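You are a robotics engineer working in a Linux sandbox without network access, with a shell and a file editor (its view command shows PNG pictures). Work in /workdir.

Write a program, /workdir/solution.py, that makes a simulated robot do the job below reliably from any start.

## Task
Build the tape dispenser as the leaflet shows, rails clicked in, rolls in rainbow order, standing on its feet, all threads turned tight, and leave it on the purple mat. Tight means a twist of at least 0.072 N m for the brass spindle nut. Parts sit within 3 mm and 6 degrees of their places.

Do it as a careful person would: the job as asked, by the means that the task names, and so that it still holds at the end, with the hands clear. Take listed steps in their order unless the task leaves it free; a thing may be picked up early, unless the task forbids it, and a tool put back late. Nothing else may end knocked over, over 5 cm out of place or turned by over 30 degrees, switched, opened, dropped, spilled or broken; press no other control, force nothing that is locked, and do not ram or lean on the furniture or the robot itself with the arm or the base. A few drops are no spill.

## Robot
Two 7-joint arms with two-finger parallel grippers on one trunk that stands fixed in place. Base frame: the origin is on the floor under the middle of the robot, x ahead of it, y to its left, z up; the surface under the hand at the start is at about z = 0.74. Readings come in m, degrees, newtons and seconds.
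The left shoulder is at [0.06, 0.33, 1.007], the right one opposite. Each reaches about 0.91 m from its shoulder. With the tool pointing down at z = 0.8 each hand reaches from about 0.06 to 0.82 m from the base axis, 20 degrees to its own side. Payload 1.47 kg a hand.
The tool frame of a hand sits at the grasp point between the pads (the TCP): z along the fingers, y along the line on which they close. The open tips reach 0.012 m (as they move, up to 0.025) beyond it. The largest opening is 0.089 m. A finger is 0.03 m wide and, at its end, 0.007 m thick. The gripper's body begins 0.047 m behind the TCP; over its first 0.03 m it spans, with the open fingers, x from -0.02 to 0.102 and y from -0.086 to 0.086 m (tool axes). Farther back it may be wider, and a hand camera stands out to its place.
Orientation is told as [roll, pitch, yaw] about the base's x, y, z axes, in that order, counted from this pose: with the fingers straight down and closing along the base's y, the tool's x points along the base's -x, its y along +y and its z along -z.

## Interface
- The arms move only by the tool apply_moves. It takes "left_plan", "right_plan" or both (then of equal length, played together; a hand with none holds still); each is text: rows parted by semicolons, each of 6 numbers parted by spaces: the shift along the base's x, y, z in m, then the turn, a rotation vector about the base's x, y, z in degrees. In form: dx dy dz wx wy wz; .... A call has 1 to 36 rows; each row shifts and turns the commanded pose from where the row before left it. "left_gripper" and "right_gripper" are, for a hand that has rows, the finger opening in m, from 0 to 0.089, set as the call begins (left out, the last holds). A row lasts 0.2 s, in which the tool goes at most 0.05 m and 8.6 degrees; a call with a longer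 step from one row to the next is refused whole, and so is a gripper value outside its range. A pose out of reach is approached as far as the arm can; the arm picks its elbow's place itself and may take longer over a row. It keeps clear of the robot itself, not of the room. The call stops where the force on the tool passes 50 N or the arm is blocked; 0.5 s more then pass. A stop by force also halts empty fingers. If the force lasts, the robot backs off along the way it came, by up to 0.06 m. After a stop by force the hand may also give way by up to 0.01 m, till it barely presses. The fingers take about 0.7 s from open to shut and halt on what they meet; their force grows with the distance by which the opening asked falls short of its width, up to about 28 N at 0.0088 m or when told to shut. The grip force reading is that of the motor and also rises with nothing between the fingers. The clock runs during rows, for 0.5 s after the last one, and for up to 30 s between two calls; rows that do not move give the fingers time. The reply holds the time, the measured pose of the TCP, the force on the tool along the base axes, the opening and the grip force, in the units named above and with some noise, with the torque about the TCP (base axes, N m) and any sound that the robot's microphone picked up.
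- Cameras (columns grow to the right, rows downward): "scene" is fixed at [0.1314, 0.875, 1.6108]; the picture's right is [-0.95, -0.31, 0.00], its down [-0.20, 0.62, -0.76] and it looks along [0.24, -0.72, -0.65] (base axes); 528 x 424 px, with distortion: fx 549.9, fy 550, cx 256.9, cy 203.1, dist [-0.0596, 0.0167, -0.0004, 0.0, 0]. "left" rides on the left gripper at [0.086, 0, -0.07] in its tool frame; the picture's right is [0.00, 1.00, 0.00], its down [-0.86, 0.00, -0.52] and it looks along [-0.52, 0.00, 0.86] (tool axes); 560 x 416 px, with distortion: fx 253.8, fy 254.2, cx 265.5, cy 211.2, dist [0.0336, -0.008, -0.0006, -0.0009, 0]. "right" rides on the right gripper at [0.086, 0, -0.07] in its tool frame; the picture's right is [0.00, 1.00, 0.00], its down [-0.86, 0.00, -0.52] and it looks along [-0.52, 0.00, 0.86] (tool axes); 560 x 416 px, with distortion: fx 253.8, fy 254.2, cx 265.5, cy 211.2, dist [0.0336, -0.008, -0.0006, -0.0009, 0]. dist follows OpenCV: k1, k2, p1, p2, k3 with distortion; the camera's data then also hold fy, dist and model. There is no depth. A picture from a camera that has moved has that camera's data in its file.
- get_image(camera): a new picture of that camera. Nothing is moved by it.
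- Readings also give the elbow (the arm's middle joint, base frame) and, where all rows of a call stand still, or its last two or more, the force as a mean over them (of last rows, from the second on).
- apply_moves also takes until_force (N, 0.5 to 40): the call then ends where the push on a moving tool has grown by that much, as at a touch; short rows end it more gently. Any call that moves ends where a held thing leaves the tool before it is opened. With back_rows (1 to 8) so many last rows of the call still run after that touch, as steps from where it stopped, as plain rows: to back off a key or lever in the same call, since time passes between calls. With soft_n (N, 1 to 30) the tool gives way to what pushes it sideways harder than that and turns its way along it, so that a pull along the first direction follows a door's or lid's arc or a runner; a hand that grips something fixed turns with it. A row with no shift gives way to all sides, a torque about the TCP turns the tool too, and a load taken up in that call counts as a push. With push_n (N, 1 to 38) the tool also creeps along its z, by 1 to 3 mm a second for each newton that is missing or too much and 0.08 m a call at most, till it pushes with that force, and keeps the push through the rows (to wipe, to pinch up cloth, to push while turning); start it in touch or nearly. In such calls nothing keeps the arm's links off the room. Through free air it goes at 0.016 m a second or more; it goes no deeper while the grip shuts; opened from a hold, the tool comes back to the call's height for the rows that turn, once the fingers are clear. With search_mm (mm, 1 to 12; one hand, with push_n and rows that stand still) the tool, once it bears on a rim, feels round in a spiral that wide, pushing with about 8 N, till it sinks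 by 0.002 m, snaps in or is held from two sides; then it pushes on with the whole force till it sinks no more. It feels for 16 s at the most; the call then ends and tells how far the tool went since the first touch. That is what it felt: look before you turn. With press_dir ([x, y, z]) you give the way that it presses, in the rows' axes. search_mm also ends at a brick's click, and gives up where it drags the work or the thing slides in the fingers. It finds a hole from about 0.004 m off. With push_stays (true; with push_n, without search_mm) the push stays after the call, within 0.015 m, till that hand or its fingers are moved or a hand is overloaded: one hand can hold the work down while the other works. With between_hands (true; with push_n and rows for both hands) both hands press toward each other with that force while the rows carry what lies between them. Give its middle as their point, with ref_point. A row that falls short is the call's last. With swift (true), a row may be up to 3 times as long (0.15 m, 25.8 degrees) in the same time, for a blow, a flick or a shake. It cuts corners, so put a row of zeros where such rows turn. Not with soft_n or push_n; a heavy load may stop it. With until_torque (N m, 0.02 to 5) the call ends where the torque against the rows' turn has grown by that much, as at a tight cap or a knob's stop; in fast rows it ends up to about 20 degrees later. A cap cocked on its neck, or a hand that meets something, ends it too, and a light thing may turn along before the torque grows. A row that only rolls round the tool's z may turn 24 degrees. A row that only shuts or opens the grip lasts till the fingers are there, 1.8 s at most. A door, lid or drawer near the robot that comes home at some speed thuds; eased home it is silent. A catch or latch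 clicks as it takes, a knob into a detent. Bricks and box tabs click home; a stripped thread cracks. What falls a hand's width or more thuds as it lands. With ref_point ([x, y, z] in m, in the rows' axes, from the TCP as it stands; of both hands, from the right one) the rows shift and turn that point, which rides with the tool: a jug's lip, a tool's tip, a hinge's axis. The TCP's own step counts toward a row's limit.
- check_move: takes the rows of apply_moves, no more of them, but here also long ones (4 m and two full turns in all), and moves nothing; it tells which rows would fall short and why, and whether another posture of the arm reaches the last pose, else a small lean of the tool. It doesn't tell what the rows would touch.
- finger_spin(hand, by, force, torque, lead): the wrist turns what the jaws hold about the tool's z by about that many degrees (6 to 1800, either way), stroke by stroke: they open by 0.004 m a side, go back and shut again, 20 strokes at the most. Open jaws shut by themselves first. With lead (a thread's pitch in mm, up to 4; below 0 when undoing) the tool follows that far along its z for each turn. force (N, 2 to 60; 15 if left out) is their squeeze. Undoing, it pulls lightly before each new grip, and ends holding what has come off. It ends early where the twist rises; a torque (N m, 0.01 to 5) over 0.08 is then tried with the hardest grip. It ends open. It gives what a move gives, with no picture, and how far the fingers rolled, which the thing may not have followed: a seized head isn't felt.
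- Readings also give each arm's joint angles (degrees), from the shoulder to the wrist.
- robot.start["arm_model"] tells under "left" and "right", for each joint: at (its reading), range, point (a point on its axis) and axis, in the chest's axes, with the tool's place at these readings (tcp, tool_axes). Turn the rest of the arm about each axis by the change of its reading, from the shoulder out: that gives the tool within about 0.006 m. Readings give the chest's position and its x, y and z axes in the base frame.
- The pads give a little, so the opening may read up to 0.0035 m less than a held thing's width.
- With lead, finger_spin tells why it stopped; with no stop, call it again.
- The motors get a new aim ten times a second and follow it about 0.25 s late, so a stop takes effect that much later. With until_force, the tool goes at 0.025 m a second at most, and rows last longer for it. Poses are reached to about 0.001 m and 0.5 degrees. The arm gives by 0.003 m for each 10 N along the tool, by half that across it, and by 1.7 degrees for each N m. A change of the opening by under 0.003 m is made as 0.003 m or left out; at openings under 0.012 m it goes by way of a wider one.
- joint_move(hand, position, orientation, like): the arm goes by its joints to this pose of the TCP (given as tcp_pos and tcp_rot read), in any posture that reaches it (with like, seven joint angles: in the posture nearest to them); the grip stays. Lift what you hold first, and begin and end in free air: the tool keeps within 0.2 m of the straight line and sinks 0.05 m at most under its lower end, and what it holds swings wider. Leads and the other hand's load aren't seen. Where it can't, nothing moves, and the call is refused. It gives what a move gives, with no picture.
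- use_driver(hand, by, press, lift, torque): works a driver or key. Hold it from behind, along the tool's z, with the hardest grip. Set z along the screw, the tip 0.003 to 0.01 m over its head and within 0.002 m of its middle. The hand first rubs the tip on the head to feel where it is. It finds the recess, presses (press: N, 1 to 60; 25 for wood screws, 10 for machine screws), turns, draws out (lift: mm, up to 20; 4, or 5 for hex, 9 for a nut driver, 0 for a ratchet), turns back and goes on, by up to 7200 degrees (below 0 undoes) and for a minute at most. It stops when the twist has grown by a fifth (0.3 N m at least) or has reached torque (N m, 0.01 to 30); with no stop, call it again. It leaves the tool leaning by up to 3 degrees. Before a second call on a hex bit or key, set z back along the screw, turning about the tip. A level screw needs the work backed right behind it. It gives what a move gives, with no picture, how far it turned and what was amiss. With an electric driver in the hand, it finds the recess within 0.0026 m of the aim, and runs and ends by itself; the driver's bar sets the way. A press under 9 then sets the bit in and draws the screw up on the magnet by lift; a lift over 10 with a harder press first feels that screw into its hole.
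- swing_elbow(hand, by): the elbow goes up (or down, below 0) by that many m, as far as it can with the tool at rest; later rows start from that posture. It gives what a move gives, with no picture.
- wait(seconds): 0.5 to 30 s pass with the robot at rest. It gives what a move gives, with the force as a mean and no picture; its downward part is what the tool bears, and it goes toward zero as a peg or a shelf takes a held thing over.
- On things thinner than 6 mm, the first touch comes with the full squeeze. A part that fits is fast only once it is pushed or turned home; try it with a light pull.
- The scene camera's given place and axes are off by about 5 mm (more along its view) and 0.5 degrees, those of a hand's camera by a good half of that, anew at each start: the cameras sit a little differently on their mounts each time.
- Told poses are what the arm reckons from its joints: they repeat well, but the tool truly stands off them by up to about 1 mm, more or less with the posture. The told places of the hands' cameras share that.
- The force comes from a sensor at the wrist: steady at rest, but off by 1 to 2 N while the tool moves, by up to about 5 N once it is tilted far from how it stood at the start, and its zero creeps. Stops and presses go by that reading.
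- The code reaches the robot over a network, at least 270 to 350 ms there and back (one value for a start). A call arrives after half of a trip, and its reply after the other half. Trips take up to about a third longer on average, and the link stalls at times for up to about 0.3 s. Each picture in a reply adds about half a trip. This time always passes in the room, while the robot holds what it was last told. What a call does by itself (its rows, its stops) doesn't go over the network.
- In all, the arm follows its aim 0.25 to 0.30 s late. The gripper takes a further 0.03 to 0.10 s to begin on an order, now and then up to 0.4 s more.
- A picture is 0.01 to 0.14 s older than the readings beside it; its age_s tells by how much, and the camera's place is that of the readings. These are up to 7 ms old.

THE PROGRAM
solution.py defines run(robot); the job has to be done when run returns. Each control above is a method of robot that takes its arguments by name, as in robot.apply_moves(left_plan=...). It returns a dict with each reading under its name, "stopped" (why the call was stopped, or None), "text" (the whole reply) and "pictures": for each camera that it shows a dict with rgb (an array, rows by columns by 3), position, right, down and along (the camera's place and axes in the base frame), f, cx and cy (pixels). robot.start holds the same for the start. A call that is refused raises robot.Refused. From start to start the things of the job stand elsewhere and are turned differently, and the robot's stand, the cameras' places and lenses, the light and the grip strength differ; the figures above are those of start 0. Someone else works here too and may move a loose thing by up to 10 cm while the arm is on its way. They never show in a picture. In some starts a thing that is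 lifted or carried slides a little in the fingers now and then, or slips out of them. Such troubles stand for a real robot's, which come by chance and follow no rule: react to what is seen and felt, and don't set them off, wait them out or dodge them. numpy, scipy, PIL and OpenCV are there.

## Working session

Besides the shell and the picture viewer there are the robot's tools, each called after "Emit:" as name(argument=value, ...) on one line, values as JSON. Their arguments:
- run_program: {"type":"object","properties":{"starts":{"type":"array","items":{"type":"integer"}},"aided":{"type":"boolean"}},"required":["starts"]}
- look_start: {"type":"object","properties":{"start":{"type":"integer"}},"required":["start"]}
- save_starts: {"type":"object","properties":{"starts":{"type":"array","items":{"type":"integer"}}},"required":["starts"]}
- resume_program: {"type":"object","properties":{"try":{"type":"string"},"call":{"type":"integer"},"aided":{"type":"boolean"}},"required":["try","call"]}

Start 0 reads:
time: 0.0
left_tcp_pos: [0.4492, 0.1112, 1.0489]
left_tcp_rot: [0.0, 0.0, 0.0]
left_wrist_force: [0.0, 0.0, 0.0]
left_torque: [0.0, 0.0, 0.0]
left_width: 0.0888
left_grip_force: 0.0
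left_joint angles: [27.3, -6.4, 1.9, 110.5, 0.2, 75.9, -150.8]
left_elbow: [0.077, 0.3191, 1.3039]
right_tcp_pos: [0.3935, -0.2913, 1.0647]
right_tcp_rot: [0.0, 0.0, 0.1]
right_wrist_force: [0.0, 0.0, 0.0]
right_torque: [0.0, 0.0, 0.0]
right_width: 0.0888
right_grip_force: 0.0
right_joint angles: [60.6, -39.0, -38.4, 126.1, -23.1, 86.6, -149.7]
right_elbow: [0.0139, -0.4791, 1.261]
chest position: [0.0001, -0.0, 1.0071]
chest axes: [[1.0, 0.0004, 0.0], [-0.0004, 1.0, 0.0], [0.0, 0.0, 1.0]]
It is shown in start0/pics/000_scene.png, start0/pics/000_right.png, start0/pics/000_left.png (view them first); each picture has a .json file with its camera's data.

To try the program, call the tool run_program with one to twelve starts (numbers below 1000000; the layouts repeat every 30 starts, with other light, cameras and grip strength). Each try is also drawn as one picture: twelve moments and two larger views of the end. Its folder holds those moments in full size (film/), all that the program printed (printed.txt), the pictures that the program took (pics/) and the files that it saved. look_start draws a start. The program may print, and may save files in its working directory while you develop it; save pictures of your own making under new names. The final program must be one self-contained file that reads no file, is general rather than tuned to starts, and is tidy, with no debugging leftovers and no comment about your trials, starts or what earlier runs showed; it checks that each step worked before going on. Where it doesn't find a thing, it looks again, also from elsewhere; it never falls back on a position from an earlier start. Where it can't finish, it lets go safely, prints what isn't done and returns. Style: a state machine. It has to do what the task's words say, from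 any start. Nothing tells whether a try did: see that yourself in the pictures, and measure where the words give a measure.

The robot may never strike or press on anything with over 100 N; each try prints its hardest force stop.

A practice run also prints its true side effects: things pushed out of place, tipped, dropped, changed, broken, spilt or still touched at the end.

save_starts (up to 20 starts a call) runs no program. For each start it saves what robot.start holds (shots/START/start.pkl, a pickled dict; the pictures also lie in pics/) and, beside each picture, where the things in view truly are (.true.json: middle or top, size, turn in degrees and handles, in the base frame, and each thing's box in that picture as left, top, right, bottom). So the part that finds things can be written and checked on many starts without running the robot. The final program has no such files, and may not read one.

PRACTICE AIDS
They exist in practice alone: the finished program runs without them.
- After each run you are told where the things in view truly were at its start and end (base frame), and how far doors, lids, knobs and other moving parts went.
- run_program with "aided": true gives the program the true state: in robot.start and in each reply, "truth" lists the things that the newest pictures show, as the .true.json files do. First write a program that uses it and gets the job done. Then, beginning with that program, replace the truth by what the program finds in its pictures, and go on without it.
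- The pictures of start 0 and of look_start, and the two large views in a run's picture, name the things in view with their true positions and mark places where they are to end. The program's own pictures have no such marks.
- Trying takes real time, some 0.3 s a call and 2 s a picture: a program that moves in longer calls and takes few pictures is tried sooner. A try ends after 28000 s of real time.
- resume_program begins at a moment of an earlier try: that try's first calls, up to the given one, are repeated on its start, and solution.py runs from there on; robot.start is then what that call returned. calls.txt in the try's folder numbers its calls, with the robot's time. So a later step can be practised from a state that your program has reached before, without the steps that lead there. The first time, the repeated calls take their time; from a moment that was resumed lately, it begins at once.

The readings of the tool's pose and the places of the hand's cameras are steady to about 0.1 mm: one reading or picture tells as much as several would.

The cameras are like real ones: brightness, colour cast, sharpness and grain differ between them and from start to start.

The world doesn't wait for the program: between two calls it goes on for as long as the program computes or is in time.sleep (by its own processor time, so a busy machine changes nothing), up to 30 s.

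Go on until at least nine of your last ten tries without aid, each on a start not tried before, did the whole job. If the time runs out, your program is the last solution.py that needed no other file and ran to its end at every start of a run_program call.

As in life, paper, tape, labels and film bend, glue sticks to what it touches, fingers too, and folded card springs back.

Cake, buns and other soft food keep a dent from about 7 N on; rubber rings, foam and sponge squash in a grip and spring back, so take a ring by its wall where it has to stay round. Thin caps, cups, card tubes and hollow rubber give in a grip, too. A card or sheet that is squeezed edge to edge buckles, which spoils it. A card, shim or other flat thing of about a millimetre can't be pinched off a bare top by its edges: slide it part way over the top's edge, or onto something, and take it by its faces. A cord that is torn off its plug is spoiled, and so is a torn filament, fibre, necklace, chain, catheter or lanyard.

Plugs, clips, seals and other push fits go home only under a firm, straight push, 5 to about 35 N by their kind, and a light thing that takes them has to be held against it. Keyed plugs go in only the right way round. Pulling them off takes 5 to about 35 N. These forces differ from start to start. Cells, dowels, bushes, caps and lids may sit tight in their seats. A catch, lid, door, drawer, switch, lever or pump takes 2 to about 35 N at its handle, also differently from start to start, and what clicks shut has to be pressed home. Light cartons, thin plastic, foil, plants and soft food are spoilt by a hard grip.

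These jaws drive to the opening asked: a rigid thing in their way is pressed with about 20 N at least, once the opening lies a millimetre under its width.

```bash
cd /workdir && ls -laR . | head -60 && cat start0/pics/*.json
```

```text
.:
total 16
drwxr-xr-x  4 agent agent 4096 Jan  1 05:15 .
drwxr-xr-x 22 root  root  4096 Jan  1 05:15 ..
drwxr-xr-x  2 agent agent 4096 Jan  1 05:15 pics
drwxr-xr-x  3 agent agent 4096 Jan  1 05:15 start0

./pics:
total 8
drwxr-xr-x 2 agent agent 4096 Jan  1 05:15 .
drwxr-xr-x 4 agent agent 4096 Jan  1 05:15 ..

./start0:
total 12
drwxr-xr-x 3 agent agent 4096 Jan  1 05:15 .
drwxr-xr-x 4 agent agent 4096 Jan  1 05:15 ..
drwxr-xr-x 2 agent agent 4096 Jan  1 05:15 pics

./start0/pics:
total 1008
drwxr-xr-x 2 agent agent   4096 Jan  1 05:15 .
drwxr-xr-x 3 agent agent   4096 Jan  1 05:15 ..
-rw-r--r-- 1 agent agent    275 Jan  1  1970 000_left.json
-rw-r--r-- 1 agent agent 358654 Jan  1  1970 000_left.png
-rw-r--r-- 1 agent agent    271 Jan  1  1970 000_right.json
-rw-r--r-- 1 agent agent 302296 Jan  1  1970 000_right.png
-rw-r--r-- 1 agent agent    274 Jan  1  1970 000_scene.json
-rw-r--r-- 1 agent agent 345259 Jan  1  1970 000_scene.png
{"position": [0.3634, 0.1112, 1.1189], "right": [0.0004, 1.0, -0.0004], "down": [0.8569, -0.0002, 0.5155], "along": [0.5155, -0.0005, -0.8569], "f": 253.8, "cx": 265.5, "cy": 211.2, "fy": 254.2, "dist": [0.0336, -0.008, -0.0006, -0.0009, 0], "model": "radial", "age_s": 0.11}{"position": [0.3074, -0.2917, 1.1345], "right": [0.0, 1.0, -0.0013], "down": [0.857, 0.0007, 0.5154], "along": [0.5154, -0.0011, -0.857], "f": 253.8, "cx": 265.5, "cy": 211.2, "fy": 254.2, "dist": [0.0336, -0.008, -0.0006, -0.0009, 0], "model": "radial", "age_s": 0.112}{"position": [0.1314, 0.875, 1.6108], "right": [-0.9493, -0.3144, 0.0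], "down": [-0.2045, 0.6176, -0.7594], "along": [0.2388, -0.7209, -0.6506], "f": 549.9, "cx": 256.9, "cy": 203.1, "fy": 550.0, "dist": [-0.0596, 0.0167, -0.0004, 0.0, 0], "model": "radial", "age_s": 0.101}
```

View /workdir/start0/pics/000_scene.png

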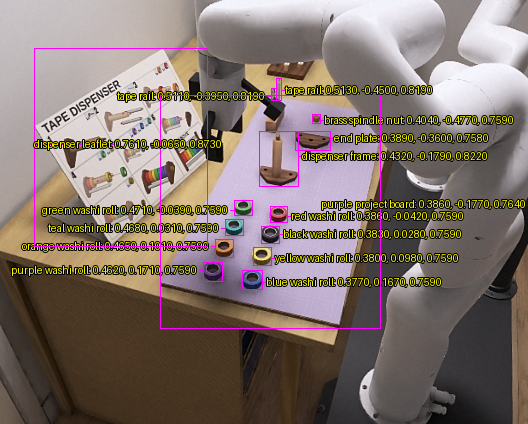

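View /workdir/start0/pics/000_left.png

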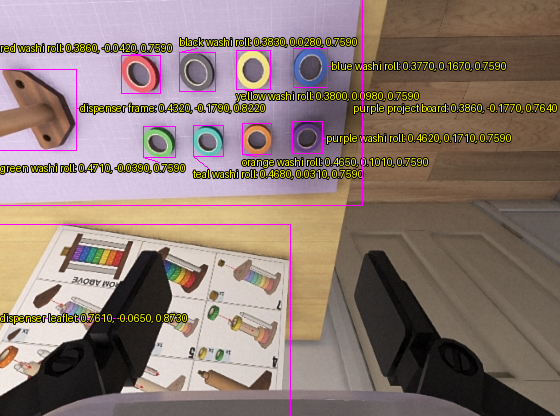

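View /workdir/start0/pics/000_right.png

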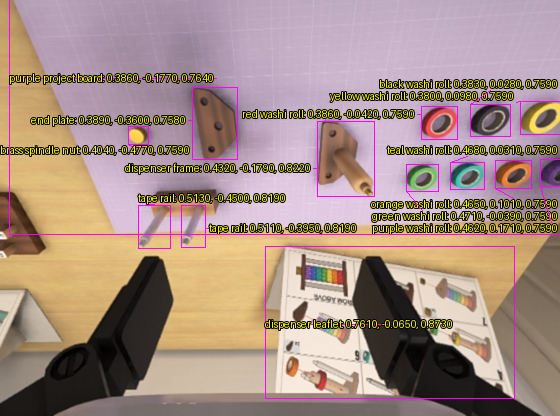

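Emit:
save_starts(starts=[0,1,2,3,4,5,6,7,8,9,10,11,12,13,14,15,16,17,18,19])

```text
shots/0: start.pkl, pics/000_scene.true.json, pics/000_right.true.json, pics/000_left.true.json
shots/1: start.pkl, pics/000_scene.true.json, pics/000_right.true.json, pics/000_left.true.json
shots/2: start.pkl, pics/000_scene.true.json, pics/000_right.true.json, pics/000_left.true.json
shots/3: start.pkl, pics/000_scene.true.json, pics/000_right.true.json, pics/000_left.true.json
shots/4: start.pkl, pics/000_scene.true.json, pics/000_right.true.json, pics/000_left.true.json
shots/5: start.pkl, pics/000_scene.true.json, pics/000_right.true.json, pics/000_left.true.json
shots/6: start.pkl, pics/000_scene.true.json, pics/000_right.true.json, pics/000_left.true.json
shots/7: start.pkl, pics/000_scene.true.json, pics/000_right.true.json, pics/000_left.true.json
shots/8: start.pkl, pics/000_scene.true.json, pics/000_right.true.json, pics/000_left.true.json
shots/9: start.pkl, pics/000_scene.true.json, pics/000_right.true.json, pics/000_left.true.json
shots/10: start.pkl, pics/000_scene.true.json, pics/000_right.true.json, pics/000_left.true.json
shots/11: start.pkl, pics/000_scene.true.json, pics/000_right.true.json, pics/000_left.true.json
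shots/12: start.pkl, pics/000_scene.true.json, pics/000_right.true.json, pics/000_left.true.json
shots/13: start.pkl, pics/000_scene.true.json, pics/000_right.true.json, pics/000_left.true.json
shots/14: start.pkl, pics/000_scene.true.json, pics/000_right.true.json, pics/000_left.true.json
shots/15: start.pkl, pics/000_scene.true.json, pics/000_right.true.json, pics/000_left.true.json
shots/16: start.pkl, pics/000_scene.true.json, pics/000_right.true.json, pics/000_left.true.json
shots/17: start.pkl, pics/000_scene.true.json, pics/000_right.true.json, pics/000_left.true.json
shots/18: start.pkl, pics/000_scene.true.json, pics/000_right.true.json, pics/000_left.true.json
shots/19: start.pkl, pics/000_scene.true.json, pics/000_right.true.json, pics/000_left.true.json
```

```bash
cd /workdir && nproc && free -g && python3 -V && python3 -c "
import numpy, scipy, cv2, PIL
print(numpy.__version__, scipy.__version__, cv2.__version__, PIL.__version__)"; pip list 2>/dev/null | head -50
```

```text
2
               total        used        free      shared  buff/cache   available
Mem:               3           0           3           0           0           3
Swap:              0           0           0
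Python 3.13.15
2.3.5 1.16.1 4.12.0 12.3.0
```

Emit:
save_starts(starts=[20,21,22,23,24,25,26,27,28,29])

```text
shots/20: start.pkl, pics/000_scene.true.json, pics/000_right.true.json, pics/000_left.true.json
shots/21: start.pkl, pics/000_scene.true.json, pics/000_right.true.json, pics/000_left.true.json
shots/22: start.pkl, pics/000_scene.true.json, pics/000_right.true.json, pics/000_left.true.json
shots/23: start.pkl, pics/000_scene.true.json, pics/000_right.true.json, pics/000_left.true.json
shots/24: start.pkl, pics/000_scene.true.json, pics/000_right.true.json, pics/000_left.true.json
shots/25: start.pkl, pics/000_scene.true.json, pics/000_right.true.json, pics/000_left.true.json
shots/26: start.pkl, pics/000_scene.true.json, pics/000_right.true.json, pics/000_left.true.json
shots/27: start.pkl, pics/000_scene.true.json, pics/000_right.true.json, pics/000_left.true.json
shots/28: start.pkl, pics/000_scene.true.json, pics/000_right.true.json, pics/000_left.true.json
shots/29: start.pkl, pics/000_scene.true.json, pics/000_right.true.json, pics/000_left.true.json
```

```bash
cd /workdir && ls -R shots/0 && cat shots/0/pics/000_scene.true.json && python3 -c "
import pickle
s=pickle.load(open('shots/0/start.pkl','rb'))
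for k,v in s.items():
    if k=='pictures':
        for c,p in v.items():
            print(c,{kk:(vv if kk!='rgb' else vv.shape) for kk,vv in p.items()})
    else: print(k,repr(v))
"
```

```text
shots/0:
pics
start.pkl

shots/0/pics:
000_left.json
000_left.png
000_left.true.json
000_right.json
000_right.png
000_right.true.json
000_scene.json
000_scene.png
000_scene.true.json
{"time_s": 0.0, "things": [{"name": "purple mat", "top": [0.386, -0.177, 0.752], "size": [0.79, 0.36], "yaw": -88.0}, {"name": "dispenser frame", "centre": [0.432, -0.179, 0.822], "size": [0.054, 0.098, 0.141], "yaw": -88.0, "tilt": 0, "foot_top_z": [0.752, 0.893], "box": [259, 131, 298, 186]}, {"name": "red washi roll", "centre": [0.386, -0.042, 0.759], "size": [0.04, 0.04, 0.015], "yaw": 92.0, "tilt": 0, "foot_top_z": [0.752, 0.767], "box": [270, 206, 287, 222]}, {"name": "orange washi roll", "centre": [0.465, 0.101, 0.759], "size": [0.04, 0.04, 0.015], "yaw": 92.0, "tilt": 0, "foot_top_z": [0.752, 0.767], "box": [215, 239, 233, 257]}, {"name": "yellow washi roll", "centre": [0.38, 0.098, 0.759], "size": [0.04, 0.04, 0.015], "yaw": 92.0, "tilt": 0, "foot_top_z": [0.752, 0.767], "box": [253, 247, 271, 265]}, {"name": "green washi roll", "centre": [0.471, -0.039, 0.759], "size": [0.04, 0.04, 0.015], "yaw": 92.0, "tilt": 0, "foot_top_z": [0.752, 0.767], "box": [234, 200, 252, 215]}, {"name": "teal washi roll", "centre": [0.468, 0.031, 0.759], "size": [0.04, 0.04, 0.015], "yaw": 92.0, "tilt": 0, "foot_top_z": [0.752, 0.767], "box": [225, 219, 243, 235]}, {"name": "blue washi roll", "centre": [0.377, 0.167, 0.759], "size": [0.04, 0.04, 0.015], "yaw": 92.0, "tilt": 0, "foot_top_z": [0.752, 0.767], "box": [242, 270, 262, 289]}, {"name": "purple washi roll", "centre": [0.462, 0.171, 0.759], "size": [0.04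, 0.04, 0.015], "yaw": 92.0, "tilt": 0, "foot_top_z": [0.752, 0.767], "box": [203, 262, 222, 281]}, {"name": "end plate", "centre": [0.389, -0.36, 0.758], "size": [0.054, 0.098, 0.012], "yaw": -88.0, "tilt": 0, "foot_top_z": [0.752, 0.764], "box": [295, 131, 330, 150]}, {"name": "tape rail", "centre": [0.511, -0.395, 0.819], "size": [0.012, 0.012, 0.126], "yaw": 92.0, "tilt": 0, "foot_top_z": [0.756, 0.882], "box": [271, 88, 276, 100]}, {"name": "tape rail", "centre": [0.513, -0.45, 0.819], "size": [0.012, 0.012, 0.126], "yaw": 92.0, "tilt": 0, "foot_top_z": [0.756, 0.882], "box": [276, 78, 281, 100]}, {"name": "brass spindle nut", "centre": [0.404, -0.477, 0.759], "size": [0.022, 0.021, 0.014], "yaw": 92.0, "tilt": 0, "foot_top_z": [0.752, 0.766], "box": [312, 114, 320, 123]}, {"name": "black washi roll", "centre": [0.383, 0.028, 0.759], "size": [0.04, 0.04, 0.015], "yaw": 92.0, "tilt": 0, "foot_top_z": [0.752, 0.767], "box": [261, 226, 279, 243]}, {"name": "purple project board", "centre": [0.386, -0.177, 0.764], "size": [0.8, 0.37, 0.048], "yaw": -88.0, "tilt": 0, "foot_top_z": [0.74, 0.788], "box": [160, 95, 380, 328]}, {"name": "dispenser leaflet", "centre": [0.761, -0.065, 0.873], "size": [0.42, 0.193, 0.265], "yaw": -102.0, "tilt": 0, "foot_top_z": [0.74, 1.005], "box": [34, 48, 207, 246]}]}stopped None
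text 'time: 0.0\nleft_tcp_pos: [0.4492, 0.1112, 1.0489]\nleft_tcp_rot: [0.0, 0.0, 0.0]\nleft_wrist_force: [0.0, 0.0, 0.0]\nleft_torque: [0.0, 0.0, 0.0]\nleft_width: 0.0888\nleft_grip_force: 0.0\nleft_joint angles: [27.3, -6.4, 1.9, 110.5, 0.2, 75.9, -150.8]\nleft_elbow: [0.077, 0.3191, 1.3039]\nright_tcp_pos: [0.3935, -0.2913, 1.0647]\nright_tcp_rot: [0.0, 0.0, 0.1]\nright_wrist_force: [0.0, 0.0, 0.0]\nright_torque: [0.0, 0.0, 0.0]\nright_width: 0.0888\nright_grip_force: 0.0\nright_joint angles: [60.6, -39.0, -38.4, 126.1, -23.1, 86.6, -149.7]\nright_elbow: [0.0139, -0.4791, 1.261]\nchest position: [0.0001, -0.0, 1.0071]\nchest axes: [[1.0, 0.0004, 0.0], [-0.0004, 1.0, 0.0], [0.0, 0.0, 1.0]]'
time 0.0
left_tcp_pos [0.4492, 0.1112, 1.0489]
left_tcp_rot [0.0, 0.0, 0.0]
left_wrist_force [0.0, 0.0, 0.0]
left_torque [0.0, 0.0, 0.0]
left_width 0.0888
left_grip_force 0.0
left_joint angles [27.3, -6.4, 1.9, 110.5, 0.2, 75.9, -150.8]
left_elbow [0.077, 0.3191, 1.3039]
right_tcp_pos [0.3935, -0.2913, 1.0647]
right_tcp_rot [0.0, 0.0, 0.1]
right_wrist_force [0.0, 0.0, 0.0]
right_torque [0.0, 0.0, 0.0]
right_width 0.0888
right_grip_force 0.0
right_joint angles [60.6, -39.0, -38.4, 126.1, -23.1, 86.6, -149.7]
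right_elbow [0.0139, -0.4791, 1.261]
chest position [0.0001, -0.0, 1.0071]
chest axes [[1.0, 0.0004, 0.0], [-0.0004, 1.0, 0.0], [0.0, 0.0, 1.0]]
scene {'position': array([0.1314, 0.875 , 1.6108]), 'right': array([-0.9493, -0.3144,  0.    ]), 'down': array([-0.2045,  0.6176, -0.7594]), 'along': array([ 0.2388, -0.7209, -0.6506]), 'f': 549.9, 'cx': 256.9, 'cy': 203.1, 'fy': 550.0, 'dist': array([-0.0596,  0.0167, -0.0004,  0.    ,  0.    ]), 'model': 'radial', 'age_s': 0.101, 'rgb': (424, 528, 3)}
right {'position': array([ 0.3074, -0.2917,  1.1345]), 'right': array([ 0.    ,  1.    , -0.0013]), 'down': array([8.570e-01, 7.000e-04, 5.154e-01]), 'along': array([ 0.5154, -0.0011, -0.857 ]), 'f': 253.8, 'cx': 265.5, 'cy': 211.2, 'fy': 254.2, 'dist': array([ 0.0336, -0.008 , -0.0006, -0.0009,  0.    ]), 'model': 'radial', 'age_s': 0.112, 'rgb': (416, 560, 3)}
left {'position': array([0.3634, 0.1112, 1.1189]), 'right': array([ 4.e-04,  1.e+00, -4.e-04]), 'down': array([ 8.569e-01, -2.000e-04,  5.155e-01]), 'along': array([ 5.155e-01, -5.000e-04, -8.569e-01]), 'f': 253.8, 'cx': 265.5, 'cy': 211.2, 'fy': 254.2, 'dist': array([ 0.0336, -0.008 , -0.0006, -0.0009,  0.    ]), 'model': 'radial', 'age_s': 0.11, 'rgb': (416, 560, 3)}
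arm_model {'left': {'at': [27.31, -6.37, 1.92, 110.46, 0.21, 75.93, -150.81], 'range': [[-175.0, 175.0], [-116.0, 118.0], [-175.0, 175.0], [-3.0, 181.0], [-175.0, 175.0], [-95.0, 178.0], [-175.0, 175.0]], 'point': [[0.06, 0.33, 0.0], [0.06, 0.33, 0.0], [0.0311, 0.3449, 0.2912], [0.0766, 0.3194, 0.297], [0.383, 0.1481, 0.2888], [0.383, 0.1481, 0.2888], [0.4494, 0.111, 0.1917]], 'axis': [[0.0, 0.0, -1.0], [0.4588, 0.8885, 0.0], [0.0986, -0.0509, -0.9938], [0.4882, 0.8727, 0.0037], [-0.8469, 0.4727, 0.2435], [0.4874, 0.8732, 0.0002], [0.0002, -0.0004, 1.0]], 'slides': [False, False, False, False, False, False, False], 'tcp': [0.4493, 0.1111, 0.0419], 'tool_axes': [[-1.0, -0.0003, 0.0002], [-0.0003, 1.0, 0.0004], [-0.0002, 0.0004, -1.0]]}, 'right': {'at': [60.6, -38.95, -38.45, 126.05, -23.06, 86.59, -149.67], 'range': [[-175.0, 175.0], [-116.0, 118.0], [-175.0, 175.0], [-3.0, 181.0], [-175.0, 175.0], [-95.0, 178.0], [-175.0, 175.0]], 'point': [[0.06, -0.33, 0.0], [0.06, -0.33, 0.0], [-0.0304, -0.4905, 0.2279], [0.0137, -0.4786, 0.2537], [0.3277, -0.3299, 0.3045], [0.3277, -0.3299, 0.3045], [0.3933, -0.2915, 0.2075]], 'axis': [[0.0, 0.0, 1.0], [-0.8712, 0.491, 0.0], [-0.3087, -0.5477, 0.7777], [-0.4449, 0.8058, 0.3909], [0.8614, 0.5045, -0.0596], [-0.5054, 0.8629, -0.0001], [-0.0001, -0.0002, -1.0]], 'slides': [False, False, False, False, False, False, False], 'tcp': [0.3933, -0.2915, 0.0577], 'tool_axes': [[-1.0, -0.0006, 0.0001], [-0.0006, 1.0, -0.0002], [-0.0001, -0.0002, -1.0]]}}
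```

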